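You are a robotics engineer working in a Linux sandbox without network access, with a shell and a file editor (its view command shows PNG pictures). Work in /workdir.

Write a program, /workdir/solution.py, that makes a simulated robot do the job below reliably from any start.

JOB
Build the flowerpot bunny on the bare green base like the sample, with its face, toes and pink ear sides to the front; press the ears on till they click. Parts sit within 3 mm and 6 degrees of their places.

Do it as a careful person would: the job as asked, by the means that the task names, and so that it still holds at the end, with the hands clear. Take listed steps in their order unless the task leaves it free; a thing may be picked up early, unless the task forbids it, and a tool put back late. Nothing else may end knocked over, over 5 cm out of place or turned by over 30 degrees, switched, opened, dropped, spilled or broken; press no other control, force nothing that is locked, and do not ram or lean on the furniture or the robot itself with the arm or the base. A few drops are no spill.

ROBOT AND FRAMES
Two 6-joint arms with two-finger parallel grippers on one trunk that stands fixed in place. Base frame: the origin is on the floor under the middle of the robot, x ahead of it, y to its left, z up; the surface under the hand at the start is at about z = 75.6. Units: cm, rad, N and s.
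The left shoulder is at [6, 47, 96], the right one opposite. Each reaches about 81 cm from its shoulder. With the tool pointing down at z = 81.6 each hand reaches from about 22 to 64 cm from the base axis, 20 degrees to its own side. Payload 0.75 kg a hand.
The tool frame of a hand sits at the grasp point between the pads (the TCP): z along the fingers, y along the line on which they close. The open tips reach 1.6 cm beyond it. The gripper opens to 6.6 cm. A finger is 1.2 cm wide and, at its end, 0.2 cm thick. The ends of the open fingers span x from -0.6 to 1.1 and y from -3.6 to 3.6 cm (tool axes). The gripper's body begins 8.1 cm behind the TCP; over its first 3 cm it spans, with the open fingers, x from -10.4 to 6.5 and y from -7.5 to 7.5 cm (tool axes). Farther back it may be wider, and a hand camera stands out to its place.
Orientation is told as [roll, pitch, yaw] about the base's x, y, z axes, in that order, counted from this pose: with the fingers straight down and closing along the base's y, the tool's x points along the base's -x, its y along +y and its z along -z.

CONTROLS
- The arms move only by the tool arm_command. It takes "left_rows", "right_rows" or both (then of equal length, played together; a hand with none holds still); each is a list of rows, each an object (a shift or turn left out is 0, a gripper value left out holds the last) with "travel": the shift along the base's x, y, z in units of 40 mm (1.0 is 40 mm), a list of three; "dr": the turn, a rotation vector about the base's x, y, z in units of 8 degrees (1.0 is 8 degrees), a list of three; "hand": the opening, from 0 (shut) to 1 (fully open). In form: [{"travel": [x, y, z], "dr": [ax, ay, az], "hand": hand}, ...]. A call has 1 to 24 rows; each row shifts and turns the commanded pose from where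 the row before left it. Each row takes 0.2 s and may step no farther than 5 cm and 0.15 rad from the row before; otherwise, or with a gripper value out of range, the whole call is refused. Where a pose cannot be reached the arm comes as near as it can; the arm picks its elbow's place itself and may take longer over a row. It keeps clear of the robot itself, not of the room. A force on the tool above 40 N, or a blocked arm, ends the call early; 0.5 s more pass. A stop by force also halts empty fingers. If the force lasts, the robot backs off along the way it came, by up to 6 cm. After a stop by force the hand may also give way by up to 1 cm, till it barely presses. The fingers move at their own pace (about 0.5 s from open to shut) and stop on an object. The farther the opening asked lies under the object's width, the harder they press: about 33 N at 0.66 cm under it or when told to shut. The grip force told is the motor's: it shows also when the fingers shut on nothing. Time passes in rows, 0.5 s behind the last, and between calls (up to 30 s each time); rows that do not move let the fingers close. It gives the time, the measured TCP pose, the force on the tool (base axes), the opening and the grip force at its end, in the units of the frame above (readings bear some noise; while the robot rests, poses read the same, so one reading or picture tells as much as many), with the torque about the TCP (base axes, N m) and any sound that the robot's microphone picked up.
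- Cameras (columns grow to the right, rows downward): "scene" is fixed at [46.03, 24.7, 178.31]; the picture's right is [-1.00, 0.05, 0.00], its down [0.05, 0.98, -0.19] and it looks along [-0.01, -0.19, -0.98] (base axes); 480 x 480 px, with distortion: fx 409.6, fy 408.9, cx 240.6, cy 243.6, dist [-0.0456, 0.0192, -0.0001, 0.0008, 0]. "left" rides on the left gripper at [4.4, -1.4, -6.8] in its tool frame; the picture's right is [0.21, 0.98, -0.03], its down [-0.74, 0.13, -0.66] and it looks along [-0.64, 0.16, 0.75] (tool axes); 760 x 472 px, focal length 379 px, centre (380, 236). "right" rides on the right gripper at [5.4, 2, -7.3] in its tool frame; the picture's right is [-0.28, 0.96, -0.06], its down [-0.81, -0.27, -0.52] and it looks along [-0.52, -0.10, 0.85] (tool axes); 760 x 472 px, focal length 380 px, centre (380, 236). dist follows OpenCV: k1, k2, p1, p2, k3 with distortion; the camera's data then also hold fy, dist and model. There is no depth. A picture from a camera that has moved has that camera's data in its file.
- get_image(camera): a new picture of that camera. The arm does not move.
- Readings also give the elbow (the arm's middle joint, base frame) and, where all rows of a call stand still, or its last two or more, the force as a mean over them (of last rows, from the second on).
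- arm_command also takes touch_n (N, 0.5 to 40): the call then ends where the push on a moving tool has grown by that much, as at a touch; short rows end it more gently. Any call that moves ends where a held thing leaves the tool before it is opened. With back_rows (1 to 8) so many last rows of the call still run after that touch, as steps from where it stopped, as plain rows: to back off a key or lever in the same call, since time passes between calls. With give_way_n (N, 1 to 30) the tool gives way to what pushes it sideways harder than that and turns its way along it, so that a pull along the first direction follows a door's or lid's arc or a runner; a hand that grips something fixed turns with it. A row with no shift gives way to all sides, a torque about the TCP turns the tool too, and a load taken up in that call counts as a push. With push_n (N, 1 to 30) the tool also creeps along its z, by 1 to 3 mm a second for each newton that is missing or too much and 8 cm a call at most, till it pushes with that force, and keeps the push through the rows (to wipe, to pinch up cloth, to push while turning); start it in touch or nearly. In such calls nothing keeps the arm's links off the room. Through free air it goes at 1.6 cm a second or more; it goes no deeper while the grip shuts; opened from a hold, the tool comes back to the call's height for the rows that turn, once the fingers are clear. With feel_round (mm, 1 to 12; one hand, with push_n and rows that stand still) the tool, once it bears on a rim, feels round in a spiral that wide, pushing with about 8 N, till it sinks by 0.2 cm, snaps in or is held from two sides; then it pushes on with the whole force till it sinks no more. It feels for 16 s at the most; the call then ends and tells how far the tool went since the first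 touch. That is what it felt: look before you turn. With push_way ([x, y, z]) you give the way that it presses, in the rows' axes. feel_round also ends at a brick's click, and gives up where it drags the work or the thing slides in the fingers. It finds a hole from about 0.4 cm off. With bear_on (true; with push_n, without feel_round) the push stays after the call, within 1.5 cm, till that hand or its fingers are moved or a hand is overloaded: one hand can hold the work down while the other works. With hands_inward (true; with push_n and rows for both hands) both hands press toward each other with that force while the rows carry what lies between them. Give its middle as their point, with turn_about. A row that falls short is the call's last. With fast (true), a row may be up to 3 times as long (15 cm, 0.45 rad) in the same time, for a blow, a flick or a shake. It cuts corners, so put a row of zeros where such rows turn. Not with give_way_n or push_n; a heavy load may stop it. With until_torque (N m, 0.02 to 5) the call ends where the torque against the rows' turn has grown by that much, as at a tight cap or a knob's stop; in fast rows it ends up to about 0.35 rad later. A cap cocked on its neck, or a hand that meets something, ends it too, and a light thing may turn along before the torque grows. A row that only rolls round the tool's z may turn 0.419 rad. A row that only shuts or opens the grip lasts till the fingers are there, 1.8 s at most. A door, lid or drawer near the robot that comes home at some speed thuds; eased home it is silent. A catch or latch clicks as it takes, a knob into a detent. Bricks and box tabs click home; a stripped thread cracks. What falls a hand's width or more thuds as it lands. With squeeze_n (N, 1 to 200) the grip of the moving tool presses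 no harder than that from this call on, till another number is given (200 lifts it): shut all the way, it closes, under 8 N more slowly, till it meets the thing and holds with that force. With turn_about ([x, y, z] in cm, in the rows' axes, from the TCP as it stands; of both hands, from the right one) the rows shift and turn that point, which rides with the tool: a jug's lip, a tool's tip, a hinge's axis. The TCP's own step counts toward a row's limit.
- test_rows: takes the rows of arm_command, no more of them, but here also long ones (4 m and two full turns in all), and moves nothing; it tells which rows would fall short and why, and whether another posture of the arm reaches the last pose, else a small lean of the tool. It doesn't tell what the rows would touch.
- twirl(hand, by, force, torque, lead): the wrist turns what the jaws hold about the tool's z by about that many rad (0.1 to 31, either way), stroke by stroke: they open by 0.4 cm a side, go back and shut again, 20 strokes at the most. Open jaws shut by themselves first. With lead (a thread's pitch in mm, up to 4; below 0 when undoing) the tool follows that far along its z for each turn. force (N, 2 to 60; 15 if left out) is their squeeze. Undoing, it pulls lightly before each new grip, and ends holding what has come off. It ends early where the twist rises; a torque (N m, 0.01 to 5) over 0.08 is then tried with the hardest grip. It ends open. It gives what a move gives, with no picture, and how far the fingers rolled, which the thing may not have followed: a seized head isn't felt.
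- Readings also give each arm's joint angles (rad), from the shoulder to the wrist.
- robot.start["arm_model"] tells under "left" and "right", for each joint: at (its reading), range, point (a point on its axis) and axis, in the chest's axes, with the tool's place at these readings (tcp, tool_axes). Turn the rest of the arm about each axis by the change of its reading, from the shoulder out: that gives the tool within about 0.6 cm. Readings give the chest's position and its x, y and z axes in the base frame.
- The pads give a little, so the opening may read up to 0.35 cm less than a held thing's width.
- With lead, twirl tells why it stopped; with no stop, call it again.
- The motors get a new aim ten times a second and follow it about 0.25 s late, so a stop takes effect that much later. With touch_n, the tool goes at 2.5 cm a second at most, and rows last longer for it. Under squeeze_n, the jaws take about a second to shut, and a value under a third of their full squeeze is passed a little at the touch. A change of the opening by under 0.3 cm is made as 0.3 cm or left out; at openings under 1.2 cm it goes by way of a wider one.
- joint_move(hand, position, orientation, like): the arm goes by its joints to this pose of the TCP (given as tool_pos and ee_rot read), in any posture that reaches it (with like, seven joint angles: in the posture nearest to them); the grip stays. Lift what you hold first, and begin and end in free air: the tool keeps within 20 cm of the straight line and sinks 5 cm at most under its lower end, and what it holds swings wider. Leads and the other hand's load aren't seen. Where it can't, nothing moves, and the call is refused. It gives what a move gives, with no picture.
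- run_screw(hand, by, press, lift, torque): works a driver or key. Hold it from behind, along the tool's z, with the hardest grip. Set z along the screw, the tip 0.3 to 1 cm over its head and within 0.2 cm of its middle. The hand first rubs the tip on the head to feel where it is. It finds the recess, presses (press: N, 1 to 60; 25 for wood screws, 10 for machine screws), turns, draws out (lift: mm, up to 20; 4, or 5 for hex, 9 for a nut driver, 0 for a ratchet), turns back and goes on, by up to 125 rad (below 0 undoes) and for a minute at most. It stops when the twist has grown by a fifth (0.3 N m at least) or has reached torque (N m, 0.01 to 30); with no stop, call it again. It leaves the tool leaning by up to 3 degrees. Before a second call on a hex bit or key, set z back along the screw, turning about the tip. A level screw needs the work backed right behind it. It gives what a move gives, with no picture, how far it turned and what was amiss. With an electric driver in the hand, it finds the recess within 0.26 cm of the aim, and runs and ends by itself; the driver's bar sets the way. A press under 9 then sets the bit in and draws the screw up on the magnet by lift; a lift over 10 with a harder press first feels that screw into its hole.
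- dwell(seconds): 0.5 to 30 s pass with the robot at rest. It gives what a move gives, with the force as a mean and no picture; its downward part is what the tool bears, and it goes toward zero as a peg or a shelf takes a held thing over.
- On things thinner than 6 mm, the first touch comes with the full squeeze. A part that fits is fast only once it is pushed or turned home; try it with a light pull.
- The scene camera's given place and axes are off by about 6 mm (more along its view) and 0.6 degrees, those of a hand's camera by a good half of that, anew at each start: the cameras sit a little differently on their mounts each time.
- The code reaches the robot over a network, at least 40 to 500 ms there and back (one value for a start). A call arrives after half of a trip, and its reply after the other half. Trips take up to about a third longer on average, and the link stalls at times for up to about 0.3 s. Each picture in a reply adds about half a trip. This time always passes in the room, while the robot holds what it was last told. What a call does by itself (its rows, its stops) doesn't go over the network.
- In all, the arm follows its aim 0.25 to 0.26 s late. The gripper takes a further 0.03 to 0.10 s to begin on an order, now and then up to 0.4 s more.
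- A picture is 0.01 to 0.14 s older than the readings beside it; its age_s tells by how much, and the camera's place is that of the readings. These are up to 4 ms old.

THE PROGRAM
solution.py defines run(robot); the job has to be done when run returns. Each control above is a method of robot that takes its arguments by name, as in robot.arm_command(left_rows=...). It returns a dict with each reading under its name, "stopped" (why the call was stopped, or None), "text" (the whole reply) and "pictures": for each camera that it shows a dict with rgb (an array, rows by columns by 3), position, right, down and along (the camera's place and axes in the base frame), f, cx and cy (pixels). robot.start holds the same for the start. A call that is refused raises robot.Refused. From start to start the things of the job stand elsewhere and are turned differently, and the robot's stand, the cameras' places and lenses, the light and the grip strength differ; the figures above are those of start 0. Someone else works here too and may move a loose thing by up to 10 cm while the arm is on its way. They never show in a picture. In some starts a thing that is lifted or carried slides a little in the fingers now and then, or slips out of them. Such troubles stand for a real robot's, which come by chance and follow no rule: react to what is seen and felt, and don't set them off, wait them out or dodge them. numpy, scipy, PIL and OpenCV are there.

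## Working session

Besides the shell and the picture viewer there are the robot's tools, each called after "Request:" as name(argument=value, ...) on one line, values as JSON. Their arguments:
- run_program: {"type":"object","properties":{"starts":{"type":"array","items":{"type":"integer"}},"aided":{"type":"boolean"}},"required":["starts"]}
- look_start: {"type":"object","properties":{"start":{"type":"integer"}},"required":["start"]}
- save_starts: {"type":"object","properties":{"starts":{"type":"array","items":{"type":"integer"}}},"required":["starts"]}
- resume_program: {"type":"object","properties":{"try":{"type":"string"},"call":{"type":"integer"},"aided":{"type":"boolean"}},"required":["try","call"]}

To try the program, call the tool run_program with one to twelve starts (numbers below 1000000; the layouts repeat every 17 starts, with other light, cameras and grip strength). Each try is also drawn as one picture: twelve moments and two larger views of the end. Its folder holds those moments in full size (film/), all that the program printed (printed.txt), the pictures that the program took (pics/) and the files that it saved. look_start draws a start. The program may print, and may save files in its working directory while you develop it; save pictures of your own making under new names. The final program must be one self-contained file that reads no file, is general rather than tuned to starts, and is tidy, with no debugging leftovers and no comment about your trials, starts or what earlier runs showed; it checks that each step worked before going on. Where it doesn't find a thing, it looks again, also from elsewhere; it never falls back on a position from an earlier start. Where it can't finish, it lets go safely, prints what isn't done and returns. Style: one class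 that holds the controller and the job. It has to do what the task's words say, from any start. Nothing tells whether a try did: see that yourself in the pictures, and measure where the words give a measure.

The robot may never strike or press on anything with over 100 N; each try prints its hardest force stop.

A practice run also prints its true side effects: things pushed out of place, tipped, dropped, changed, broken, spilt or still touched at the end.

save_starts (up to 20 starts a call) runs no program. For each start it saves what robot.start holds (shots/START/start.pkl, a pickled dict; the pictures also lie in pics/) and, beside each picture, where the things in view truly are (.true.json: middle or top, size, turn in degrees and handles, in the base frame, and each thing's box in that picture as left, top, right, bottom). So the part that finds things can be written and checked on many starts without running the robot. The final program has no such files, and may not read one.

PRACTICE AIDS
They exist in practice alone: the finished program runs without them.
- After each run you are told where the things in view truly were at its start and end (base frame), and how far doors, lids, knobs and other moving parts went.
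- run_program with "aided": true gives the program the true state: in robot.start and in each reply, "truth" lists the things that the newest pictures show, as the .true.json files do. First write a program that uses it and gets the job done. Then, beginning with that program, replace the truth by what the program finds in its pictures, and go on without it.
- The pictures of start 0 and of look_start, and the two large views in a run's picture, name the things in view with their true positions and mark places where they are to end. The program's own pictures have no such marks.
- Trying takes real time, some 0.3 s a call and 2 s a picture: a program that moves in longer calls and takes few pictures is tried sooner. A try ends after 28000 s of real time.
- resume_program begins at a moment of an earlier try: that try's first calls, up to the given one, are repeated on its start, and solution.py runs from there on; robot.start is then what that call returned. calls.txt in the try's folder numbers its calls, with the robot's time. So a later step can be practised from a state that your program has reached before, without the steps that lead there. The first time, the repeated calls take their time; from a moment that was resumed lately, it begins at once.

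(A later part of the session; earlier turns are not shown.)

```bash
cd /workdir && cat src/a_geometry.py src/c_calibration.py
```

```text
"""Builds the flowerpot bunny on its green base with two soft arms and their hand cameras.

Lengths are in cm and angles in rad. A pose is a 4 x 4 matrix; most helpers also take stacks of them.
"""
import heapq
import itertools
from types import SimpleNamespace as Record

import cv2
import numpy as np
from scipy import ndimage, sparse
from scipy.sparse.csgraph import connected_components
from scipy.spatial import ConvexHull
from scipy.spatial.transform import Rotation

# ---------------------------------------------------------------- poses

X, Y, Z = np.eye(3)


def norm(v):
    return np.linalg.norm(v, axis=-1)


def unit(v):
    return v / np.maximum(norm(v), 1e-9)[..., None]


def shift(p):
    p = np.asarray(p, float)
    pose = np.tile(np.eye(4), p.shape[:-1] + (1, 1))
    pose[..., :3, 3] = p
    return pose


def turn(v):
    v = np.asarray(v, float)
    pose = shift(0 * v)
    pose[..., :3, :3] = Rotation.from_rotvec(v.reshape(-1, 3)).as_matrix().reshape(v.shape + (3,))
    return pose


def about(axis, angle):
    return turn(np.multiply.outer(angle, axis))


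def turn_of(pose):
    return Rotation.from_matrix(pose[..., :3, :3]).as_rotvec()


def inverse(pose):
    back = shift(0 * pose[..., :3, 3])
    back[..., :3, :3] = pose[..., :3, :3].swapaxes(-1, -2)
    return back @ shift(-pose[..., :3, 3])


def carry(pose, points):
    """Points given in a pose's frame, in the frame that the pose is given in."""
    origin = pose[..., :3, 3] if np.ndim(points) == 1 else pose[..., None, :3, 3]
    return np.asarray(points) @ pose[..., :3, :3].swapaxes(-1, -2) + origin


def nudge(pose, step):
    """The pose shifted by step[:3] and turned about its own origin by step[3:]."""
    step = np.asarray(step, float)
    moved = turn(step[..., 3:]) @ pose
    moved[..., :3, 3] = pose[..., :3, 3] + step[..., :3]
    return moved


def step_between(a, b):
    return np.concatenate([b[..., :3, 3] - a[..., :3, 3], turn_of(b @ inverse(a))], -1)


def frame(axes, origin):
    pose = shift(origin)
    pose[:3, :3] = Rotation.from_matrix(np.transpose(axes)).as_matrix()
    return pose


def grid(*ranges):
    return np.stack(np.meshgrid(*ranges, indexing="ij"), -1).reshape(-1, len(ranges))


# ---------------------------------------------------------------- the arms

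SIDES = {"left": 1, "right": -1}
UPPER_ARM, FOREARM, HAND = np.array([5.955, 0, 30]), 30.0, 19.974
JOINTS = [0, 1, 3, 4, 5, 6]
FINGERS_DOWN = about(Y, np.pi)


def shoulder(side):
    return np.array([6.0, 47.0 * side, 96.0])


def links(side, q):
    """Poses of the elbow and of the tool at the joint angles q."""
    q = np.moveaxis(q, -1, 0)
    elbow = shift(shoulder(side)) @ about(Z, -side * q[0]) @ about(Y, q[1]) @ shift(UPPER_ARM) @ about(Y, q[2])
    wrist = elbow @ shift(FOREARM * Z) @ about(Z, -side * q[3]) @ about(Y, q[4]) @ about(Z, -side * q[5])
    return elbow, wrist @ shift(HAND * Z)


def tool_at(side, q):
    return links(side, q)[1]


def jacobian(side, q):
    return step_between(tool_at(side, q), tool_at(side, q + 1e-5 * np.eye(6))).T / 1e-5


def joints_for(side, tool):
    """Joint angles, elbow up, for a tool pose; out of reach the arm comes out stretched."""
    wrist = tool[..., :3, 3] - HAND * tool[..., :3, 2] - shoulder(side)
    upper, crook = norm(UPPER_ARM), np.arctan2(UPPER_ARM[0], UPPER_ARM[2])
    bend = np.arccos(np.clip((norm(wrist) ** 2 - upper ** 2 - FOREARM ** 2) / (2 * upper * FOREARM), -1, 1))
    swing = np.arctan2(wrist[..., 1], wrist[..., 0])
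    lean = (np.arctan2(norm(wrist[..., :2]), wrist[..., 2]) - crook
            - np.arctan2(FOREARM * np.sin(bend), upper + FOREARM * np.cos(bend)))
    rest = about(Y, -lean - bend - crook) @ about(Z, -swing) @ tool
    return np.stack([-side * swing, lean, bend + crook, -side * np.arctan2(rest[..., 1, 2], rest[..., 0, 2]),
                     np.arccos(np.clip(rest[..., 2, 2], -1, 1)),
                     -side * np.arctan2(rest[..., 2, 1], -rest[..., 2, 0])], -1)


# ---------------------------------------------------------------- calibration

def camera_pose(picture):
    return frame([picture["right"], picture["down"], picture["along"]], picture["position"])


def camera_at(arm, reading, error):
    """The true camera pose; error holds six joint offsets and the camera's slip on its bracket."""
    return tool_at(arm.side, reading + error[..., :6]) @ nudge(arm.bracket, error[..., 6:])


def project(view, points):
    local = carry(inverse(view.camera), points)
    return view.focal * local[..., :2] / np.maximum(local[..., 2:], 1e-3) + view.centre


def pixel_slopes(view, points):
    """How the pixels of points move as the points move: a 2 x 3 matrix for each."""
    local = carry(inverse(view.camera), points)
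    depth = np.maximum(local[:, 2, None, None], 0.5)
    axes = view.camera[:3, :3].T
    return view.focal / depth * (axes[:2] - local[:, :2, None] / depth * axes[2])


def on_level(view, pixels, height):
    """Where the rays through pixels meet a level plane."""
    rays = np.c_[(pixels - view.centre) / view.focal, np.ones(len(pixels))] @ view.camera[:3, :3].T
    return view.camera[:3, 3] + rays * (height - view.camera[2, 3]) / rays[:, 2:]


def table_features(view, height):
    """Pixels and descriptors of features, taken from the picture as it would look from straight above."""
    fine = 14
    chart = np.array([[1 / fine, 0, 20], [0, -1 / fine, 60], [0, 0, height], [0, 0, 1]])
    lens = np.array([[view.focal, 0, view.centre[0]], [0, view.focal, view.centre[1]], [0, 0, 1]])
    warp = lens @ inverse(view.camera)[:3] @ chart
    size = (70 * fine, 120 * fine)
    grey = cv2.GaussianBlur(cv2.cvtColor(view.rgb, cv2.COLOR_RGB2GRAY), (0, 0), 0.7)
    flat = cv2.warpPerspective(grey, warp, size, flags=cv2.WARP_INVERSE_MAP | cv2.INTER_LINEAR,
                               borderMode=cv2.BORDER_REPLICATE)
    usable = cv2.erode(view.free, np.ones((15, 15)), borderValue=0)
    usable = cv2.warpPerspective(usable, warp, size, flags=cv2.WARP_INVERSE_MAP)
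    spots, looks = cv2.SIFT_create(4000, contrastThreshold=0.01).detectAndCompute(flat, usable)
    if not spots:
        return np.zeros((0, 2)), np.zeros((0, 128))
    pixels = np.array([(*spot.pt, 1) for spot in spots]) @ warp.T
    keep = (pixels[:, 2] > 0) & np.array([spot.size < 14 for spot in spots])
    return pixels[keep, :2] / pixels[keep, 2:], unit(np.sqrt(looks[keep]))


def feature_tracks(views, height):
    """Pixels of the features that three or more views share: views x features x 2, NaN where unseen."""
    pixels, looks = zip(*[table_features(view, height) for view in views])
    places = [on_level(view, spots, height) for view, spots in zip(views, pixels)]
    first = np.cumsum([0, *map(len, pixels)])
    pairs = []
    for a, b in itertools.combinations([i for i, spots in enumerate(pixels) if len(spots) > 20], 2):
        unlike = 1 - looks[a] @ looks[b].T
        best, (least, second) = unlike.argmin(1), np.partition(unlike, 1)[:, :2].T
        here = np.flatnonzero((least < 0.65 * second) & (norm(places[a] - places[b][best]) < 12))
        here = here[unlike[:, best[here]].argmin(0) == here]
        if len(here) >= 14:
            rays = [(pixels[i][k] - views[i].centre) / views[i].focal for i, k in ((a, here), (b, best[here]))]
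            agree = cv2.findEssentialMat(*rays, np.eye(3), cv2.RANSAC, 0.999, 1 / views[a].focal)[1]
            if agree is not None and np.count_nonzero(agree) >= 12:
                pairs += [(first[a] + k, first[b] + best[k]) for k in here[agree.ravel() > 0]]
    graph = sparse.coo_matrix((np.ones(len(pairs)), np.reshape(pairs, (-1, 2)).T), shape=(first[-1],) * 2)
    count, track = connected_components(graph, directed=False)
    tracks = np.full((len(views), count, 2), np.nan)
    tracks[np.repeat(range(len(views)), np.diff(first)), track] = np.vstack(pixels)
    sightings = np.isfinite(tracks[..., 0]).sum(0)
    return tracks[:, (sightings >= 3) & (sightings > 0.8 * np.bincount(track))]


def calibrate(arms, views, height):
    """Bundle adjustment of both arms' errors. Returns the table's height and a root of the errors' covariance."""
    tracks = feature_tracks(views, height)
    seen = np.isfinite(tracks[..., 0])
    points = np.nanmedian([on_level(view, pixels, height) for view, pixels in zip(views, tracks)], 0)
    spread = np.r_[np.tile(np.repeat([0.02, 0.07, 0.02, 0.005], 3), 2), np.full(6 * len(views), 5e-4)]
    errors = np.zeros(len(spread))
    for lap in range(24):
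        misses, by_point, by_camera = [], [], []
        by_error = np.zeros((len(views), 6, len(errors)))
        for i, view in enumerate(views):
            mine = np.zeros((12, len(errors)))
            mine[range(12), np.arange(12) + 12 * (view.arm is arms[1])] = mine[range(6), 24 + 6 * i + np.arange(6)] = 1
            view.camera = camera_at(view.arm, view.reading, view.arm.error + mine @ errors)
            varied = camera_at(view.arm, view.reading, view.arm.error + mine @ errors + 1e-5 * np.eye(12))
            by_error[i] = step_between(view.camera, varied).T / 1e-5 @ mine
            slopes = pixel_slopes(view, points)
            misses.append(np.nan_to_num(tracks[i] - project(view, points)))
            by_point.append(slopes)
            by_camera.append(np.dstack([-slopes, np.cross(slopes, (points - view.camera[:3, 3])[:, None])]))
        trust = seen / np.hypot(1, norm(misses) / max(0.5, 30 * 0.7 ** lap))
        weight = trust[..., None, None] / 0.3
        misses, by_point, by_camera = weight * np.expand_dims(misses, 3), weight * by_point, weight * by_camera
        level = 1.0 if lap < 4 else 0.0
        give = np.linalg.inv((by_point.swapaxes(2, 3) @ by_point).sum(0) + np.diag([0.01, 0.01, 0.01 + level]))
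        pull = (by_point.swapaxes(2, 3) @ misses).sum(0) + level * ((height - points) * Z)[..., None]
        coupling = np.dstack(by_point.swapaxes(2, 3) @ by_camera) @ np.vstack(by_error)
        stiffness = (by_error.swapaxes(1, 2) @ (by_camera.swapaxes(2, 3) @ by_camera).sum(1) @ by_error).sum(0)
        stiffness += np.diag(spread ** -2) - np.vstack(coupling).T @ np.vstack(give @ coupling)
        force = (by_error.swapaxes(1, 2) @ (by_camera.swapaxes(2, 3) @ misses).sum(1)).sum(0)
        force -= (errors / spread ** 2)[:, None] + np.vstack(coupling).T @ np.vstack(give @ pull)
        change = np.linalg.solve(stiffness, force)
        errors += change[:, 0]
        points += np.clip(give @ (pull - coupling @ change), -10, 10)[..., 0]
    for arm, change in zip(arms, errors[:24].reshape(2, 12)):
        arm.error = arm.error + change
    levels = points[((trust > 0.7).sum(0) >= 3) & (abs(points[:, 2] - height) < 3), 2]
    if len(levels) < 20:
        raise Setback("the pictures of the table do not match up")
    company = (abs(levels[:, None] - levels) < 0.15).sum(1)
    print('cal', tracks.shape[1], errors[[6,7,8,18,19,20]].round(3), errors[24:].std().round(5))  # DEV
    return levels[company.argmax()], np.linalg.cholesky(np.linalg.inv(stiffness)[:24, :24])
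```

```bash
cd /workdir && cat src/d_models.py src/e_vision.py
```

```text
# ---------------------------------------------------------------- shapes of the things
# A thing is a set of convex pieces. Its origin lies under its middle and its front faces -y.

WHITE, GREEN, BLUE, ORANGE = (235, 228, 215), (140, 185, 100), (155, 185, 225), (230, 130, 50)
WOOD, PINK, DARK, HOLE = (200, 155, 95), (220, 140, 160), (35, 30, 28), (45, 28, 24)


def circle(corners):
    return about(Z, np.arange(corners) * 2 * np.pi / corners)[:, :2, 0]


SQUARE, ROUND = grid([-1, 1], [-1, 1]), circle(40)


def loft(rings, at=(0, 0, 0), section=ROUND):
    """Corner points of a stack of rings, each given as (height, radius) or (height, x radius, y radius)."""
    return np.vstack([np.c_[section * ring[1:], np.full(len(section), ring[0])] for ring in rings]) + at


def bead(radii, pose):
    return carry(pose, loft([(np.cos(a), np.sin(a)) for a in np.linspace(0.15, np.pi - 0.15, 8)])[::2] * radii)


def spot(radius, at):
    return loft([(-1 / 200, radius), (1 / 200, radius)], at)


def plate(outline, front, back):
    """Corner points of an upright plate whose outline is given as (height, half width)."""
    return np.array([(side * half, y, z) for z, half in outline for side in (-1, 1) for y in (front, back)])


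def mirrored(colour, points):
    return [(colour, points), (colour, points * [-1, 1, 1])]


def oval(power):
    return np.sign(ROUND) * abs(ROUND) ** power


def on_face(radii, swing, rise, depth):
    return bead(radii, shift(1.9 * Z) @ about(Z, swing) @ about(X, -rise) @ shift(-depth * Y))


PIECES = {
    "base": [(GREEN, loft([(0, 5.49), (1.45 - 1 / 20, 5.49), (1.45, 5.49 - 1 / 20)])),
             (WOOD, loft([(1.45, 0.371), (9.07, 0.371), (9.234, 0.23)], (0, 1.145, 0))),
             *mirrored(WOOD, loft([(1.45, 0.255, 0.745), (2.00, 0.255, 0.745), (2.17, 0.21, 0.69)],
                                  (1.523, -3.425, 0), SQUARE)),
             ((35, 50, 25), spot(0.40, (4.20, -0.74, 1.45)))],
    "paw": [(WHITE, loft([(0, 1.11, 1.62), (1.03, 1.11, 1.62), (1.28, 1.03, 1.50), (1.406, 0.89, 1.33)],
                         section=oval(0.85))),
            (PINK, spot(0.492, (0, 0.294, 1.406))), (PINK, spot(0.195, (0, -0.852, 1.406))),
            *mirrored(PINK, spot(0.195, (0.479, -0.611, 1.406)))],
    "pot": [(WHITE, loft([(0, 2.76), (1.08, 2.76)])), (WHITE, loft([(1.08, 2.60), (4.951, 1.90)])),
            (HOLE, spot(0.42, (0, 0, 4.951)))],
    "ruff": [(BLUE, loft([(0.08, 2.43), (0.78, 2.43)], section=circle(84))), (HOLE, spot(0.42, (0, 0, 0.78)))],
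    "head": [(WHITE, loft([(z, np.sqrt(2.478 ** 2 - (z - 1.897) ** 2)) for z in np.linspace(0, 3.80, 16)])),
             *mirrored(WOOD, loft([(3.80, 0.185), (4.46, 0.185), (4.565, 0.11)], (1.00, 0, 0))),
             *mirrored(DARK, on_face((0.21, 0.05, 0.24), 0.379, 0.245, 2.485)),
             *mirrored(PINK, on_face((0.36, 0.05, 0.264), 0.659, -0.115, 2.485)),
             (PINK, on_face((0.34, 0.194, 0.19), 0, -0.033, 2.48))],
    "ear": [(WHITE, plate([(0, 0.50), (1, 0.675), (2, 0.80), (3, 0.865), (4, 0.785), (4.55, 0.664), (5.19, 0.42),
                           (5.56, 0.06)], -0.459, 0.459)),
            (PINK, plate([(1.06, 0.30), (2, 0.43), (3, 0.50), (4, 0.426), (4.60, 0.25), (4.83, 0.09)],
                         -0.459 - 1 / 50, -0.459))],
    "carrot": [(ORANGE, loft([(0, 0.255), (0.20, 0.36), (2, 0.36)])),
               (ORANGE, loft([(0.55, 1 / 4), (2.46, 0.645), (3.58, 0.755), (4.34, 0.735), (4.63, 0.455)]))],
    "holder": [(WOOD, loft([(0, 6.20, 1.91), (1.50, 6.20, 1.91)], section=SQUARE))],
    "plinth": [(WOOD, loft([(0, 5.70), (2.05, 5.70)], section=SQUARE))],
}
FLOOR, DOWEL = 1.46, np.array([0, 1.145, 0])
SEATS = [("paw", (1.523, -3.425, FLOOR)), ("paw", (-1.523, -3.425, FLOOR)), ("carrot", (4.2, -0.74, 0.42)),
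         ("pot", DOWEL + FLOOR * Z), ("ruff", DOWEL + 6.41 * Z), ("head", DOWEL + 7.28 * Z),
         ("ear", DOWEL + (1, 0, 11.1)), ("ear", DOWEL + (-1, 0, 11.1))]
PIECES["sample"] = PIECES["plinth"] + [(colour, points + at + 2.15 * Z) for kind, at in [("base", 0), *SEATS]
                                       for colour, points in PIECES[kind][:2]]
FINGER = np.array([(-0.18, 0.01, 1.66), (0.81, 0.01, 1.66), (-0.18, 0.2, 1.66), (0.81, 0.2, 1.66),
                   (-2.557, 0.657, -5), (1.857, 0.657, -5), (-2.67, 2.55, -5), (2.14, 3.142, -5)])
PIECES["jaws"] = [(DARK, (FINGER + 3.3 * Y) * [1, side, 1]) for side in (1, -1)]

# The ways in which a thing can lie, as turns from upright; the usual way comes first.
RESTS = {"base": [0 * X], "sample": [0 * X], "holder": [0 * X], "ruff": [0 * X], "carrot": [1.48 * X],
         "paw": [0 * X, np.pi * Y, np.pi / 2 * Y, -np.pi / 2 * Y], "pot": [0 * X, np.pi * X, 1.79 * X],
         "ear": [0 * X, np.pi / 2 * X, -np.pi / 2 * X, np.pi / 2 * Y, -np.pi / 2 * Y],
         "head": [0 * X, *[angle * np.r_[way, 0] for angle in (1.2, 1.8, 2.4) for way in circle(8)]]}
# How many turns about its own axis leave a thing's outline much the same.
LOOKALIKES = {"base": 24, "sample": 12, "holder": 1, "ruff": 3, "carrot": 1, "paw": 2, "pot": 1, "ear": 2, "head": 16}


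def tint(rgb):
    """A colour as redness, yellowness and a weak term for its lightness."""
    red, green, blue = np.moveaxis(np.asarray(rgb, np.float32), -1, 0)
    top = np.maximum(np.maximum(red, green), blue) + 40
    return np.stack([(red - green) / top, ((red + green) / 2 - blue) / top, 0.22 * np.log(top / 255)], -1)


def white_balance(views):
    """Gains that make a camera's bright, pale pixels grey."""
    colours = np.vstack([view.rgb[::4, ::4].reshape(-1, 3) for view in views] + [(200, 200, 200)]).astype(np.float32)
    pale = colours[(colours.max(1) < 245) & (colours.min(1) > np.maximum(150, 0.7 * colours.max(1)))]
    return np.median(pale.mean(1, keepdims=True) / pale, 0)


def shape_of(pieces):
    """The edges of convex pieces with the faces beside them, and the planes that bound each piece."""
    edges, hulls, first = [], [], 0
    for index, (colour, points) in enumerate(pieces):
        hull = ConvexHull(points)
        face, corner = np.nonzero(hull.neighbors > np.arange(len(hull.neighbors))[:, None])
        normals = hull.equations[np.c_[face, hull.neighbors[face, corner]], :3]
        ends = hull.simplices[face[:, None], (corner[:, None] + [1, 2]) % 3] + first
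        bend = (normals[:, 0] * normals[:, 1]).sum(1)
        sharp = (bend < 0.8) & (hull.volume > 4)
        edges.append([a[bend < 0.99999] for a in (ends, normals, sharp, np.full(len(face), index))])
        planes = hull.equations[np.unique(np.round(hull.equations[:, :3] * 5), axis=0, return_index=True)[1]]
        hulls.append(Record(planes=planes, points=points))
        first += len(points)
    ends, normals, sharp, piece = map(np.concatenate, zip(*edges))
    return Record(points=np.vstack([points for _, points in pieces]), ends=ends, normals=normals, sharp=sharp,
                  piece=piece, hulls=hulls, tints=tint([colour for colour, _ in pieces]),
                  middles=np.array([points.mean(0) for _, points in pieces]),
                  radii=np.array([norm(points - points.mean(0)).max() for _, points in pieces]))


SHAPES = {kind: shape_of(pieces) for kind, pieces in PIECES.items()}
SHAPES["ruff"].points[:168, :2] *= np.tile([1, 0.994, 0.974, 0.94, 0.974, 0.994], 28)[:, None]  # its scallops
JAWS = [shape_of([(DARK, points * [1, side, 1]) for points in (FINGER, grid([-3.3, 2.5], [0.8, 3], [-7, -4.8]))])
        for side in (1, -1)]
PALM = shape_of([(DARK, grid([-3.3, 2.6], [-7.5, 7.5], [-10, -6.5])), (DARK, grid([-3.5, 2], [-3, 3], [-23, -10])),
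                 (DARK, grid([-11.7, -3.5], [-2.3, 2.3], [-13.5, -9.2]))])
SLEEVE = shape_of([(DARK, grid([-3, 3], [-3, 3], [-3, FOREARM]))])


# ---------------------------------------------------------------- fitting shapes to pictures

def arm_blockers(arm, q, width):
    """What of an arm can stand in a camera's way, as (shape, pose, margin)."""
    elbow, tool = links(arm.side, q)
    jaws = [(jaw, tool @ shift(side * width / 2 * Y), 0.12) for jaw, side in zip(JAWS, (1, -1))]
    return jaws + [(PALM, tool, 0.0), (SLEEVE, elbow, 0.0)]


def free_pixels(view):
    free = np.ones(view.rgb.shape[:2], np.uint8)
    for shape, pose, _ in view.blockers:
        for hull in shape.hulls:
            points = carry(pose, hull.points)
            points = points[carry(inverse(view.camera), points)[:, 2] > 0.5]
            if len(points) > 2:
                cv2.fillConvexPoly(free, cv2.convexHull(project(view, points).astype(np.int32)), 0)
    return cv2.erode(free, np.ones((9, 9)))


def hidden(eye, points, blockers, owners=None):
    """Which points the blockers hide from the eye; owners names the first blocker's piece that each lies on."""
    lost = np.zeros(len(points), bool)
    for rank, (shape, pose, margin) in enumerate(blockers):
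        back = np.linalg.inv(pose)
        start, stops = carry(back, eye), carry(back, points)
        towards = shape.middles - start
        grazed = norm(towards) ** 2 - (unit(stops - start) @ towards.T) ** 2 < (shape.radii + margin) ** 2
        if rank == 0 and owners is not None:
            grazed[range(len(points)), owners] = False
        for index in np.flatnonzero(grazed.any(0)):
            near, planes = grazed[:, index] & ~lost, shape.hulls[index].planes
            slope = (stops[near] - start) @ planes[:, :3].T + 1e-12
            crossing = (margin - planes[:, :3] @ start - planes[:, 3]) / slope
            lost[near] = np.where(slope < 0, crossing, 0).max(1) < np.where(slope > 0, crossing, 1).min(1)
    return lost


def outline(view, shape, pose, blockers, spacing=3.0):
    """Visible points on a shape's edges, with their pixels and the outward direction in the picture."""
    eye = view.camera[:3, 3]
    sight = carry(np.linalg.inv(pose), eye) - shape.points[shape.ends[:, 0]]
    facing = np.einsum("efk,ek->ef", shape.normals, sight) > 0
    rim = facing[:, 0] != facing[:, 1]
    edge = np.flatnonzero(rim | (facing[:, 0] & shape.sharp))
    corners = carry(pose, shape.points)[shape.ends[edge]]
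    along = project(view, corners[:, 1]) - project(view, corners[:, 0])
    reach = np.r_[0, np.cumsum(np.minimum(norm(along), 600))]
    which, part = np.divmod(np.interp(np.arange(0.5, reach[-1], spacing), reach, range(len(reach))), 1)
    which = which.astype(int)
    points = corners[which, 0] + part[:, None] * (corners[which, 1] - corners[which, 0])
    pixels = project(view, points)
    keep = (abs(pixels - view.centre) < view.centre - 4).all(1) & ((points - eye) @ view.camera[:3, 2] > 1)
    keep[keep] = ~hidden(eye, points[keep], [(shape, pose, -0.03), *blockers], shape.piece[edge[which[keep]]])
    edge, points, across = edge[which[keep]], points[keep], unit(along[which[keep], ::-1] * [1, -1])
    slope = np.einsum("ni,nik->nk", across, pixel_slopes(view, points))
    middles = carry(pose, shape.middles)[shape.piece[edge]]
    outward = np.sign(((points - middles) * slope).sum(1))[:, None]
    return Record(points=points, pixels=pixels[keep], across=across * outward, slope=slope * outward,
                  edge=edge, part=part[keep],  # DEV
                  rim=rim[edge], piece=shape.piece[edge], tint=shape.tints[shape.piece[edge]])


def edges_near(view, line, reach):
    """The likeliest edges across each outline point: their distances in pixels, their worth and their polarity."""
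    steps = np.arange(-reach - 4, reach + 4.1, 0.5)
    spots = (line.pixels[:, None] + steps[:, None] * line.across[:, None]).astype(np.float32)
    aside = (1.2 * line.across[:, None, ::-1] * [1, -1]).astype(np.float32)
    strips = [cv2.remap(view.rgb, spots + k * aside, None, cv2.INTER_LINEAR, borderMode=cv2.BORDER_REPLICATE)
              * view.arm.balance for k in (-1, 0, 1)]
    colours = sum(strips) / 3
    jump = norm(ndimage.gaussian_filter1d(colours, 1.3, axis=1, order=1)) * 2
    drift = norm(ndimage.gaussian_filter1d(strips[2] - strips[0], 1.3, axis=1)) / 2.4
    tints = tint(colours)
    unlike = norm(tints - line.tint[:, None])
    inner, outer = unlike[:, :-8], unlike[:, 8:]
    before, peak, after = jump[:, 3:-5], jump[:, 4:-4], jump[:, 5:-3]
    faint = 1.5 + 0.025 * colours[:, 4:-4].max(2)
    worth = ((peak > before) & (peak >= after)) * peak ** 2 / (peak ** 2 + faint ** 2 + 4 * drift[:, 4:-4] ** 2)
    worth *= np.where(line.rim[:, None], np.exp(-2 * inner ** 2) * (0.55 + 0.45 * np.tanh((outer - inner) / 0.1)),
                      0.5 * np.exp(-8 * np.maximum(inner, outer) ** 2))
    offset = steps[4:-4] + 0.25 * (after - before) / np.maximum(2 * peak - before - after, 1e-3)
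    polarity = np.tanh((tints[:, :-8, 2] - tints[:, 8:, 2]) / 0.2)
    best = np.argsort(-worth, 1)[:, :2 + int(reach) // 5]
    return [np.take_along_axis(a, best, 1) for a in (np.clip(offset, -99, 99), worth, polarity)]


def settle(design, offsets, worth, prior, steps, widths):
    """Moves trial steps onto the edges by soft assignment; returns the best step and each edge's share in it."""
    for width in widths:
        width = np.reshape(width, (-1, 1, 1))
        match = worth * np.exp(-0.5 * ((offsets - (steps @ design.T)[..., None]) / width) ** 2)
        share = match / (match.sum(2, keepdims=True) + 0.15) / np.maximum(width, 1) ** 2
        stiffness = (design.T * share.sum(2)[:, None]) @ design + np.eye(len(prior))
        steps = np.linalg.solve(stiffness, ((share * offsets).sum(2) @ design - prior)[..., None])[..., 0]
    best = np.argmax(np.log(match.sum(2) + 0.15).sum(1) - 2 * ((steps + prior) ** 2).sum(1))
    return steps[best], match[best], stiffness[best]


def leeway(pose, pivot, spreads):
    """Steps in a thing's own axes for shifts along and turns about the axes of a pivot pose."""
    local = inverse(pose) @ pivot
    axes = local[:3, :3]
    return np.block([[axes, np.cross(local[:3, 3], axes.T).T], [0 * axes, axes]]) * spreads


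def support(lines, thing=None, view=None):
    """The share of the outlines, of one thing or view or of all, that the pictures bear out."""
    met = [a.met[a.rim] for a in lines if (thing is None or a.thing is thing) and view in (None, a.view)]
    return sum(map(np.sum, met)) / (sum(map(len, met)) + 8)


def evidence(lines):
    return sum((line.met[line.rim] - 0.15).sum() for line in lines)


# ---------------------------------------------------------------- finding things

CELL = 0.4
PALETTE = [WHITE, GREEN, BLUE, ORANGE, WOOD]


def colour_volume(views, low, high):
    """For each cell of a box, the share of the views that see each colour there; the table's comes last."""
    ranges = [np.arange(a, b, CELL) for a, b in zip(low, high)]
    cells = grid(*ranges)
    votes = np.zeros((len(cells), len(PALETTE) + 2), np.float32)
    for view in views:
        tints = tint(cv2.GaussianBlur(view.rgb, (0, 0), 1.0) * view.arm.balance)
        like = [np.exp(-22 * ((tints - tint(colour)) ** 2).sum(2)) for colour in PALETTE]
        like += [(tints[..., 0] > 0.08) & (tints[..., 0] - 1.5 * tints[..., 2] > 0.33), view.free]
        like = np.pad(np.dstack(like) * view.free[..., None], ((1, 1), (1, 1), (0, 0)))
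        column, row = np.clip(project(view, cells) + 1.5, 0, np.array(like.shape[1::-1]) - 1).astype(int).T
        votes += like[row, column]
    return Record(low=np.array(low), shares=(votes[:, :-1] / (votes[:, -1:] + 0.7)).reshape(*map(len, ranges), -1))


def depth_outside(shape, points):
    return np.min([(points @ hull.planes[:, :3].T + hull.planes[:, 3]).max(1) for hull in shape.hulls], 0)


def resting(kind, rest, scale):
    """The pose of a thing that lies over the origin, on the plane z = 0."""
    points = carry(turn(rest), SHAPES[kind].points * scale)
    return shift(-np.r_[(points.min(0) + points.max(0))[:2] / 2, points[:, 2].min()]) @ turn(rest)


def likely_poses(volume, kind, starts, scale, allowed):
    """Shifted and turned copies of the start poses that the kind's colours fill and do not surround, best first."""
    shape = SHAPES[kind]
    probes = np.random.default_rng(0).uniform(shape.points.min(0) - 1.5, shape.points.max(0) + 1.5, (3000, 3))
    main = int(kind == "sample")
    shares = volume.shares[..., PALETTE.index(PIECES[kind][main][0])]
    inner = probes[depth_outside(Record(hulls=shape.hulls[main:main + 2]), probes) < 0][:60] * scale
    outer = probes[abs(depth_outside(shape, probes) - 0.9) < 0.4] * scale

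    def share_at(points):
        return ndimage.map_coordinates(shares, ((points - volume.low) / CELL).T, order=0, mode="nearest").T

    places = np.argwhere(shares[..., :1] > -1) * CELL + volume.low * [1, 1, 0]
    found = []
    for start in starts:
        near = places[share_at(places + carry(start, inner.mean(0))) > 0.15]
        near = near[allowed(near + carry(start, inner.mean(0))), None]
        for pose in about(Z, np.arange(16) * np.pi / 8) @ start:
            body, halo = carry(pose, inner), carry(pose, outer)
            halo = halo[(halo[:, 2] > body[:, 2].min()) & (halo[:, 2] < body[:, 2].max() + 2)][:90]
            score = share_at(near + body).mean(1) - share_at(near + halo).mean(1)
            found += [(score[i], shift(near[i, 0]) @ pose) for i in np.argsort(-score)[:150]]
    best = []
    for score, pose in sorted(found, key=lambda pair: -pair[0]):
        if score > 0.05 and len(best) < 10 and all(norm(carry(pose - other, inner)).mean() > 1.5 for other in best):
            best.append(pose)
    return best
```

```bash
cd /workdir && cat src/m_motion.py src/n_seeing.py src/o_survey.py
```

```text
TABLE_GUESS = 75.6
AREA = (22, -58), (74, 52)
HOLDER_TOP = 1.55
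SIZE_SPREAD = 0.04
VIEW_NOISE = np.array([0.03, 0.03, 0.03, 1e-3, 1e-3, 1e-3, 0.25])
SAG = np.array([0, -0.020, -0.008, 0, -0.003, 0])
STICTION = np.array([4.5, 13, 6, 1.5, 2, 3]) * 1e-3
REST = np.array([0.2, -0.1, 1.6, 0.0, 1.3, 0.0])
SURVEY = np.array([
    [0.3, 0.1, 1.4, -0.3, 1.5, -1.1], [0.3, 0.3, 1.2, -0.3, 1.8, -0.4], [0.5, 0.3, 1.3, -0.1, 1.1, -2.5],
    [1.0, 0.5, 1.1, -0.9, 1.6, -2.3], [0.9, 0.5, 1.0, 0.0, 0.9, -1.9], [1.2, 0.2, 1.5, -0.7, 0.9, -1.9],
    [0.8, 0.3, 1.3, 0.7, 1.3, 0.7], [0.8, 0.4, 1.1, 0.4, 1.6, 1.0], [0.8, 0.3, 1.3, 0.6, 0.9, 1.6],
    [0.8, 0.0, 1.6, 0.2, 1.3, 2.0], [0.2, -0.2, 1.9, 0.7, 1.0, 2.2], [0.4, 0.1, 1.4, 0.2, 1.9, 0.6]])


class Setback(Exception):
    """A step did not come out as planned."""


class BunnyBuilder:
    def __init__(self, robot):
        self.robot = robot
        self.reply = robot.start
        self.random = np.random.default_rng(0)
        self.things, self.scale, self.table = [], 1.0, TABLE_GUESS
        self.arms = []
        for name, side in SIDES.items():
            model, picture = robot.start["arm_model"][name], robot.start["pictures"][name]
            tool = frame(model["tool_axes"], np.add(model["tcp"], robot.start["chest position"]))
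            self.arms.append(Record(
                name=name, side=side, bracket=inverse(tool) @ camera_pose(picture), error=np.zeros(12),
                bias=SAG.copy(), heading=np.zeros(6), aim=None, q=None, width=None, load=None,
                balance=np.ones(3, np.float32)))
        self.take_in(robot.start)

    # ------------------------------------------------------------ driving the arms

    def take_in(self, reply):
        """Notes a reply; the finer tool position sharpens the coarse joint readings."""
        self.reply = reply
        for arm in self.arms:
            q = np.array(reply[arm.name + "_joint angles"])[JOINTS]
            miss = reply[arm.name + "_tool_pos"] - tool_at(arm.side, q)[:3, 3]
            arm.q = q + np.linalg.pinv(jacobian(arm.side, q)[:3]) @ miss + arm.error[:6]
            arm.tool = tool_at(arm.side, arm.q)
            arm.width = reply[arm.name + "_grip_width"]

    def anchor(self, arm, rise=1.0):
        """Makes the commanded pose known by one absolute move."""
        aim = shift(rise * Z) @ tool_at(arm.side, arm.q - arm.error[:6])
        angles = Rotation.from_matrix((aim @ FINGERS_DOWN)[:3, :3]).as_euler("xyz")
        self.take_in(self.robot.joint_move(hand=arm.name, position=aim[:3, 3].tolist(), orientation=angles.tolist()))
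        arm.aim, arm.bias = aim, SAG.copy()

    def follow(self, arm, path, **options):
        """Drives through a list of true joint angles, leading each joint by its sag and stiction."""
        if arm.aim is None:
            self.anchor(arm)
        rows = []
        for before, q in zip([arm.q, *path], path):
            arm.heading = np.where(abs(q - before) > 7e-4, np.sign(q - before), arm.heading)
            aim = tool_at(arm.side, q - arm.error[:6] + arm.bias + STICTION * arm.heading)
            step = step_between(arm.aim, aim)
            count = int(max(norm(step[:3]) / 4.9, norm(step[3:]) / 0.148)) + 1
            rows += [{"travel": (step[:3] / count / 4).tolist(), "dr": np.degrees(step[3:] / count / 8).tolist()}] * count
            arm.aim = aim
        for first in range(0, len(rows), 24):
            self.take_in(self.robot.arm_command(**{arm.name + "_rows": rows[first:first + 24]}, **options))
            trouble = self.reply["stopped"] or next((v for k, v in self.reply.items() if "out of reach" in k), None)
            if trouble:
                arm.aim = None
                raise Setback(f"the {arm.name} arm was held up: {trouble}")

    def sweep(self, arm, goal):
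        tools = tool_at(arm.side, np.linspace(arm.q, goal, 9))
        steps = 8 * step_between(tools[:-1], tools[1:])
        count = int(max(norm(steps[:, :3]).max() / 3.5, norm(steps[:, 3:]).max() / 0.14)) + 1
        self.follow(arm, [*np.linspace(arm.q, goal, count + 1)[1:], goal])

    # ------------------------------------------------------------ seeing

    def view_of(self, arm, picture):
        reading = joints_for(arm.side, camera_pose(picture) @ inverse(arm.bracket))
        view = Record(arm=arm, rgb=np.ascontiguousarray(picture["rgb"], np.uint8), focal=picture["f"],
                      centre=np.array([picture["cx"], picture["cy"]]) - 0.5, reading=reading,
                      stances=[(a, reading if a is arm else a.q - a.error[:6], a.width) for a in self.arms])
        return self.register(view)

    def register(self, view):
        """Works out from the calibration where the camera and the hands stood for a view."""
        view.camera = camera_at(view.arm, view.reading, view.arm.error)
        view.tools = {a.name: tool_at(a.side, q + a.error[:6]) for a, q, _ in view.stances}
        view.blockers = [b for a, q, width in view.stances for b in arm_blockers(a, q + a.error[:6], width)]
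        view.free = free_pixels(view)
        return view

    def snap(self, arm):
        return self.view_of(arm, self.robot.get_image(camera=arm.name)["pictures"][arm.name])

    def place_of(self, thing, view=None):
        """A thing's pose in the room; that of a held thing is kept relative to the tool."""
        if thing.hand is None:
            return thing.pose
        return (view.tools[thing.hand.name] if view else thing.hand.tool) @ thing.pose

    def solid(self, thing, view=None):
        return SHAPES[thing.kind], self.place_of(thing, view) @ np.diag([self.scale] * 3 + [1])

    def trace(self, view, thing, reach):
        """A thing's outline in a view with the edges found near it, or None where it is out of sight."""
        shape, pose = self.solid(thing, view)
        if (abs(project(view, pose[:3, 3]) - view.centre) > view.centre + 500).any():
            return None
        others = [(*self.solid(other, view), 0.0) for other in self.things if other is not thing]
        line = outline(view, shape, pose, view.blockers + others)
        if len(line.points) < 6:
            return None
        line.offsets, line.worth, line.polarity = edges_near(view, line, reach)
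        slope, local = line.slope @ pose[:3, :3] / self.scale, (line.points - pose[:3, 3]) @ pose[:3, :3] / self.scale
        line.by_pose, line.by_scale = np.c_[slope, np.cross(local, slope)], (local * slope).sum(1)
        line.by_camera = -np.c_[line.slope, np.cross(line.points - view.camera[:3, 3], line.slope)]
        line.thing = thing
        return line

    def fit(self, views, moves, reaches=(8, 3), calibration=None):
        """Fits things to views. Each move (things, pivot, spreads) lets some things move together.

        With calibration, a square root of the covariance of the arms' errors, these and the
        things' common scale are fitted too. Returns the outlines with how well each point is met.
        """
        things = list({id(thing): thing for group, _, _ in moves for thing in group}.values())
        ways = [np.hstack([leeway(self.place_of(thing), pivot, spreads) * any(t is thing for t in group)
                           for group, pivot, spreads in moves]) for thing in things]
        own = 6 * len(moves)
        shared = own + (0 if calibration is None else 25)
        total = np.zeros(shared + 7 * len(views))
        views = [Record(**vars(view)) for view in views]
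        lines = []
        for reach in reaches:
            lines, blocks = [], []
            for index, view in enumerate(views):
                mine = slice(shared + 7 * index, shared + 7 * index + 7)
                steady = camera_at(view.arm, view.reading, view.arm.error + 1e-5 * np.eye(13, 12))
                view.camera = nudge(steady[-1], total[mine][:6] * VIEW_NOISE[:6])
                for thing, way in zip(things, ways):
                    line = self.trace(view, thing, reach)
                    if line:
                        block = np.zeros((len(line.points), len(total)))
                        block[:, :own] = line.by_pose @ way
                        block[:, mine] = np.c_[line.by_camera, line.polarity[:, 0]] * VIEW_NOISE
                        if calibration is not None:
                            block[:, own] = SIZE_SPREAD * line.by_scale
                            block[:, own + 1:shared] = (line.by_camera @ step_between(steady[-1], steady[:-1]).T / 1e-5
                                                        @ calibration.reshape(2, 12, 24)[int(view.arm.side < 0)])
                        line.offsets -= block[:, mine][:, 6:] * total[mine][6]
                        line.view = index
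                        line.block, line.v = block, view  # DEV
                        lines.append(line)
                        blocks.append(block)
            if not lines:
                break
            design = np.vstack(blocks)
            offsets, worth = np.vstack([a.offsets for a in lines]), np.vstack([a.worth for a in lines])
            step = np.zeros(len(total))
            if reach > 4:
                some = slice(None, None, 1 + len(design) // 900)
                trials = self.random.normal(size=(40, own)) * np.linspace(0, 1.2, 40)[:, None]
                widths = np.geomspace(np.tile([reach / 2, reach / 4], 20), 0.8, 10)
                step[:own] = settle(design[some, :own], offsets[some], worth[some], total[:own], trials, widths)[0]
            widths = np.geomspace(min(reach / 2, 1.5), 0.7, 5)
            step, match, _ = settle(design, offsets, worth, total, step[None], widths)
            for line, met in zip(lines, np.split(match.max(1), np.cumsum([len(a.points) for a in lines]))):
                line.met = met
            total += step
            for thing, way in zip(things, ways):
                thing.pose = thing.pose @ nudge(np.eye(4), way @ step[:own])
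            if calibration is not None:
                self.scale *= 1 + SIZE_SPREAD * step[own]
                for arm, change in zip(self.arms, np.split(calibration @ step[own + 1:shared], 2)):
                    arm.error = arm.error + change
        self.total = total  # DEV
        return lines

    def best_views(self, views, point, count):
        """The views that show a point from nearest."""
        def shows(view):
            column, row = project(view, point).astype(int)
            return 15 < column < view.free.shape[1] - 15 and 15 < row < len(view.free) - 15 and view.free[row, column]
        return sorted(filter(shows, views), key=lambda view: norm(view.camera[:3, 3] - point))[:count]

    def middle_of(self, thing):
        points = SHAPES[thing.kind].hulls[0].points if thing.kind in ("base", "sample") else SHAPES[thing.kind].points
        return carry(self.place_of(thing), (points.min(0) + points.max(0)) / 2 * self.scale)

    def sliding(self, thing, spread, swing, rise=0.03, tilt=0.003):
        return [thing], shift(self.middle_of(thing)), [spread, spread, rise, tilt, tilt, swing]

    def face(self, thing, views, rise=0.03):
        """Tries the turns about its own axis that leave a thing's outline alike, and keeps the best."""
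        count, first, trials = LOOKALIKES[thing.kind], thing.pose, []
        for angle in np.arange(count) * 2 * np.pi / count:
            thing.pose = first @ about(Z, angle)
            lines = self.fit(views, [self.sliding(thing, 0.1, 0.15, rise)], (4, 3))
            trials.append((evidence(lines), thing.pose, lines))
        _, thing.pose, lines = max(trials, key=lambda trial: trial[0])
        return lines

    def find(self, kind, views, volume, starts, wanted=1, rise=0.03):
        """New things of a kind that the views bear out, none of them inside a thing already known."""
        def allowed(points):
            depths = [depth_outside(SHAPES[t.kind], carry(np.linalg.inv(self.solid(t)[1]), points)) for t in self.things]
            return np.min([*depths, np.ones(len(points))], 0) > 0.25

        trials = []
        for pose in likely_poses(volume, kind, starts, self.scale, allowed):
            thing = Record(kind=kind, pose=pose, hand=None, seat=None)
            near = self.best_views(views, self.middle_of(thing), 8)
            if len(near) >= 2:
                trials.append((support(self.fit(near, [self.sliding(thing, 0.3, 0.2, rise)], (10, 4))), thing, near))
        found = []
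        for merit, thing, near in sorted(trials, key=lambda trial: -trial[0]):
            if len(found) < wanted and merit > 0.2 and allowed(self.middle_of(thing)[None]):
                thing.merit = support(self.face(thing, near, rise))
                if thing.merit > 0.25:
                    found.append(thing)
                    self.things.append(thing)
        print('find', kind, [round(t.merit, 2) for t in found], 'others', [round(m, 2) for m, t, _ in trials if allowed(self.middle_of(t)[None]) and m > .15])  # DEV
        return found

    def seat_camera(self, arm, views):
        """Finds how a camera sits on its bracket from the fingers, which stay sharp in the mean of its pictures."""
        arm.balance = white_balance(views)
        view = Record(**vars(views[0]))
        view.rgb, view.blockers = np.mean([view.rgb for view in views], 0).astype(np.uint8), []
        jaws = Record(kind="jaws", pose=np.eye(4), hand=arm)
        l = self.fit([view], [([jaws], view.camera, [0.3] * 3 + [0.002] * 3)], (70, 40, 15, 5, 3))
        arm.error[6:] = step_between(arm.bracket, inverse(jaws.pose) @ nudge(arm.bracket, arm.error[6:]))
        print('jaws', round(support(l), 2), arm.error[6:].round(3))  # DEV

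    def take_stock(self, views):
        """Calibrates the arms on the survey's views and finds the things in them."""
        self.things, self.scale = [], 1.0
        for arm in self.arms:
            self.seat_camera(arm, [view for view in views if view.arm is arm])
        self.table, self.doubt = calibrate(self.arms, [self.register(view) for view in views], self.table)
        self.scale = 1.02
        for kinds, rise in ((["sample", "base", "holder"], 0.3), (["pot", "head", "ruff", "carrot", "paw", "ear"], 0.1)):
            volume = colour_volume([self.register(view) for view in views], (*AREA[0], self.table + 0.3),
                                   (*AREA[1], self.table + 8))
            for kind in kinds:
                self.find(kind, views, volume, self.lying(kind)[:1], 1 + (kind in ("paw", "ear")), rise)
            self.level(views)
        self.volume = volume  # DEV

    def lying(self, kind):
        """The poses over the origin in which a thing may lie; ears may also stand on the holder."""
        heights = [self.table + HOLDER_TOP * self.scale] * (kind == "ear") + [self.table]
        return [shift(z * Z) @ resting(kind, rest, self.scale) for rest in RESTS[kind] for z in heights]

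    def level(self, views):
        """Refines calibration, scale and table height with all things resting on one level table."""
        for reaches in ((4, 4, 3), (3, 2)):
            for thing in self.things:
                thing.pose[2, 3] = self.lying(thing.kind)[0][2, 3]
            moves = [self.sliding(t, 0.2, 0.05, *((0.05, 0.01) if t.kind in ("ear", "carrot") else (0, 0)))
                     for t in self.things]
            self.fit(views, moves + [(self.things, np.eye(4), 0.3 * np.eye(6)[2])], reaches, self.doubt)
            self.table = self.things[0].pose[2, 3]
        for view in views:
            self.register(view)
```

```bash
cd /workdir && cat dev/env.py dev/u.py dev/t_find.py dev/wrap.py dev/old16.py; tail -40 solution.py
```

```text
import sys,time; sys.path.insert(0,'/workdir/dev')
from u import *
for f in sorted(glob.glob('/workdir/src/[a-l]*.py')): exec(compile(open(f).read(),f,'exec'))
open('/tmp/cls.py','w').write(''.join(open(f).read() for f in sorted(glob.glob('/workdir/src/[m-z]*.py'))))
exec(compile(open('/tmp/cls.py').read(),'/tmp/cls.py','exec'))
np.set_printoptions(precision=3,suppress=True,linewidth=250)
RUNS=[(14,4),(14,13)]+[(15,s) for s in (102,103,104,105,107,108,109,110,111,112,113,114)]
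def overlay(v,lines,centre,r,n=300,label=''):
    u=project(v,np.array(centre)[None])[0]; s=n/2/(r*v.focal/max(1,carry(inverse(v.camera),np.array(centre))[2]))
    im=cv2.warpAffine(v.rgb,np.array([[-s,0,n/2+s*u[0]],[0,-s,n/2+s*u[1]]]),(n,n),flags=cv2.INTER_CUBIC)
    for l in lines:
        for k,p in enumerate(l.pixels):
            g=getattr(l,'good',None)
            cv2.circle(im,tuple(np.round((n/2-s*(p-u))*8).astype(int).tolist()),8,(0,255,255) if g is None or g[k] else (255,0,255),-1,cv2.LINE_AA,3)
    return cv2.putText(im,label,(3,13),0,.45,(255,255,0),1,cv2.LINE_AA)
import numpy as np, cv2, pickle, glob
def mont(ims,cols,name='v/a.png',s=1,rgb=True):
    ims=[cv2.resize(i,None,fx=s,fy=s,interpolation=cv2.INTER_AREA if s<1 else cv2.INTER_CUBIC) if s!=1 else i for i in ims]
    H=max(i.shape[0] for i in ims); W=max(i.shape[1] for i in ims)
    rows=(len(ims)+cols-1)//cols
    o=np.zeros((rows*H,cols*W,3),np.uint8)
    for k,i in enumerate(ims):
        if i.ndim==2: i=np.dstack([i]*3)
        o[k//cols*H:k//cols*H+i.shape[0],k%cols*W:k%cols*W+i.shape[1]]=i
    cv2.imwrite('/workdir/'+name,o[...,::-1] if rgb else o)
def load(n,s='*'):
    return pickle.load(open(glob.glob('/workdir/runs/%03d_start%s/log.pkl'%(n,s),recursive=True)[0],'rb'))
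import json, os
NAMES={'green plaster base':'base','wooden bunny paw':'paw','flowered clay pot':'pot','blue pleated ruff':'ruff','wooden bunny head':'head','wooden carrot ornament':'carrot','wooden bunny ear':'ear','sample flowerpot bunny':'sample','drying peg holder':'holder'}
def shot_truth(i):
    o={}
    for c in ['scene','left','right']:
        f=f'/workdir/shots/{i}/pics/000_{c}.true.json'
        if os.path.exists(f):
            for t in json.load(open(f))['things']:
                if 'size' in t: o[(t['name'],tuple(t['centre']))]=dict(t,kind=NAMES.get(t['name'],t['name']))
    return [o[k] for k in sorted(o)]
def plot(series,size=(420,300),title=''):
    W,H=size; im=np.full((H,W,3),255,np.uint8); cols=[(220,0,0),(0,150,0),(0,0,220),(200,120,0),(150,0,200),(0,160,160)]
    a=np.vstack([np.c_[x,y] for x,y in series]); lo=a.min(0); hi=a.max(0)+1e-9
    for k,(x,y) in enumerate(series):
        p=((np.c_[x,y]-lo)/(hi-lo)*[W-20,-(H-36)]+[10,H-10]).astype(np.int32)
        cv2.polylines(im,[p],False,cols[k%6],1,cv2.LINE_AA)
        for q in p: cv2.circle(im,tuple(map(int,q)),1,cols[k%6],-1)
    cv2.putText(im,'%s x %.3g..%.3g y %.3g..%.3g'%(title,lo[0],hi[0],lo[1],hi[1]),(5,15),0,.45,(0,0,0),1,cv2.LINE_AA)
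    return im
def load2(n,s='*',pics=True):
    d=glob.glob('/workdir/runs/%03d_start%s'%(n,s))[0]; L=pickle.load(open(d+'/log.pkl','rb'))
    if pics:
        fs=sorted([f for f in glob.glob(d+'/pics/*.png') if not os.path.basename(f).startswith('000_')],key=lambda f:int(os.path.basename(f).split('_')[0]))
        P=[p for n,k,r in L[1:] for p in r['pictures'].values()]
        assert len(P)==len(fs),(len(P),len(fs))
        for p,f in zip(P,fs): p['rgb']=np.ascontiguousarray(cv2.imread(f)[...,::-1])
    return L
exec(open('dev/env.py').read()); exec(open('dev/old16.py').read())
np.set_printoptions(legacy='1.25'); SC=pickle.load(open('dev/scales.pkl','rb'))
for r in eval(sys.argv[1]):
    b,V,P=surveyed(*r)
    for a in b.arms: a.error=np.zeros(12)
    V=[b.register(v) for v in V]; t0=time.time(); b.take_stock(V); o=[]; D=[]
    for t in [thing_of(t) for t in b.robot.start['truth'] if t['name'] in NAMES]:
        k=t.kind.replace('plinth','sample'); d=min([step_between(t.pose,x.pose) for x in b.things if x.kind==k]+[np.full(6,99)],key=lambda d:norm(d[:3]))
        if k!='carrot': D.append(d[:3])
        o.append('%s %.2f/%.0f'%(k[:3],norm(d[:3]),np.degrees(d[5])*(k not in('pot','ruff','holder'))))
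    print('==',r[1],'t %.0f'%(time.time()-t0),'scale %.3f'%(b.scale/SC[r[1]%17]),np.median(D,0).round(2),np.std(D,0).round(2),*o,flush=True)
    pickle.dump((b,V),open(f'/tmp/stock_{r[1]}.pkl','wb'))


# ---- dev wrapper
import pickle as _pk, time as _tm
class _Log:
    def __init__(s,r): s._r=r; s.start=r.start; s.Refused=r.Refused; s.log=[('start',{},r.start)]
    def __getattr__(s,n):
        def f(**kw):
            r=getattr(s._r,n)(**kw); c={k:v for k,v in r.items() if k!='pictures'}
            c['pictures']={k:{a:b for a,b in p.items() if a!='rgb'} for k,p in (r.get('pictures') or {}).items()}
            s.log.append((n,kw,c)); return r
        return f
_run=run
def run(robot):
    r=_Log(robot); t=_tm.time()
    try: _run(r)
    finally: _pk.dump(r.log,open('log.pkl','wb')); print('wall %.0f cpu %.0f'%(_tm.time()-t,_tm.process_time()))
OFF={'left':np.array([0.0155,0.0028,0.0022,-0.0221,-0.0223,0.0062]),'right':np.array([-0.0102,-0.0009,0.0062,0.0089,0.0088,-0.0558])}
MNT={'left':nudge(np.eye(4),[.004,-.373,.476,-.0004,.0002,0]),'right':nudge(np.eye(4),[.228,.3325,.348,-.0074,.0047,.0026])}
def old(n,b=None):
    L=load(n)
    if b is None:
        b=BunnyBuilder(Record(start=L[0][1])); b.table=76.7
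        for a in b.arms: a.error=np.r_[OFF[a.name],step_between(a.bracket,a.bracket@MNT[a.name])]
        b.arms[0].balance=np.float32([.96,1.03,.98]); b.arms[1].balance=np.float32([1,.98,1.1])
    V=[]
    for t,x in L:
        if t=='pic' and x['c']!='scene':
            b.take_in(x['r']); v=b.view_of(b.arms[x['c']=='right'],x['p']); v.tag=x['tag']; V.append(v)
    return b,V
def thing_of(t,z=None):
    k=NAMES[t['name']]; T=shift([*t['centre'][:2],t['foot_top_z'][0]])@about(Z,np.radians(t['yaw']))
    if k=='carrot' and t['tilt']>45: T=shift(t['centre'])@about(Z,np.radians(t['yaw']))@about(X,np.radians(84))@shift(-3*Z)
    if k=='sample': k='plinth'
    return Record(kind=k,pose=T,hand=None)
def surveyed(n,sn):
    L=load2(n,sn); b=BunnyBuilder(Record(start=L[0][2])); E,C,P=pickle.load(open(f'/workdir/dev/cal_{sn}.pkl','rb'))
    for a,e in zip(b.arms,E): a.error=e
    V=[]
    for nm,k,r in L[1:]:
        if nm!='get_image': b.take_in(r)
        for h,p in r['pictures'].items(): V.append(b.view_of(b.arms[h=='right'],p))
    for a in b.arms: a.balance=white_balance([v for v in V if v.arm is a])
    return b,V,P
    def sweep(self, arm, goal):
        tools = tool_at(arm.side, np.linspace(arm.q, goal, 9))
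        steps = 8 * step_between(tools[:-1], tools[1:])
        count = int(max(norm(steps[:, :3]).max() / 3.5, norm(steps[:, 3:]).max() / 0.14)) + 1
        self.follow(arm, [*np.linspace(arm.q, goal, count + 1)[1:], goal])

    def work(self):
        for arm in self.arms:
            self.anchor(arm, 3.0)
        for arm in self.arms:
            self.sweep(arm, REST)
        for arm in self.arms:
            for q in [*SURVEY, REST]:
                self.sweep(arm, q)
                self.robot.get_image(camera=arm.name)


def camera_pose(picture):
    return frame([picture["right"], picture["down"], picture["along"]], picture["position"])


def run(robot):
    BunnyBuilder(robot).work()


# ---- dev wrapper
import pickle as _pk, time as _tm
class _Log:
    def __init__(s,r): s._r=r; s.start=r.start; s.Refused=r.Refused; s.log=[('start',{},r.start)]
    def __getattr__(s,n):
        def f(**kw):
            r=getattr(s._r,n)(**kw); c={k:v for k,v in r.items() if k!='pictures'}
            c['pictures']={k:{a:b for a,b in p.items() if a!='rgb'} for k,p in (r.get('pictures') or {}).items()}
            s.log.append((n,kw,c)); return r
        return f
_run=run
def run(robot):
    r=_Log(robot); t=_tm.time()
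    try: _run(r)
    finally: _pk.dump(r.log,open('log.pkl','wb')); print('wall %.0f cpu %.0f'%(_tm.time()-t,_tm.process_time()))
```

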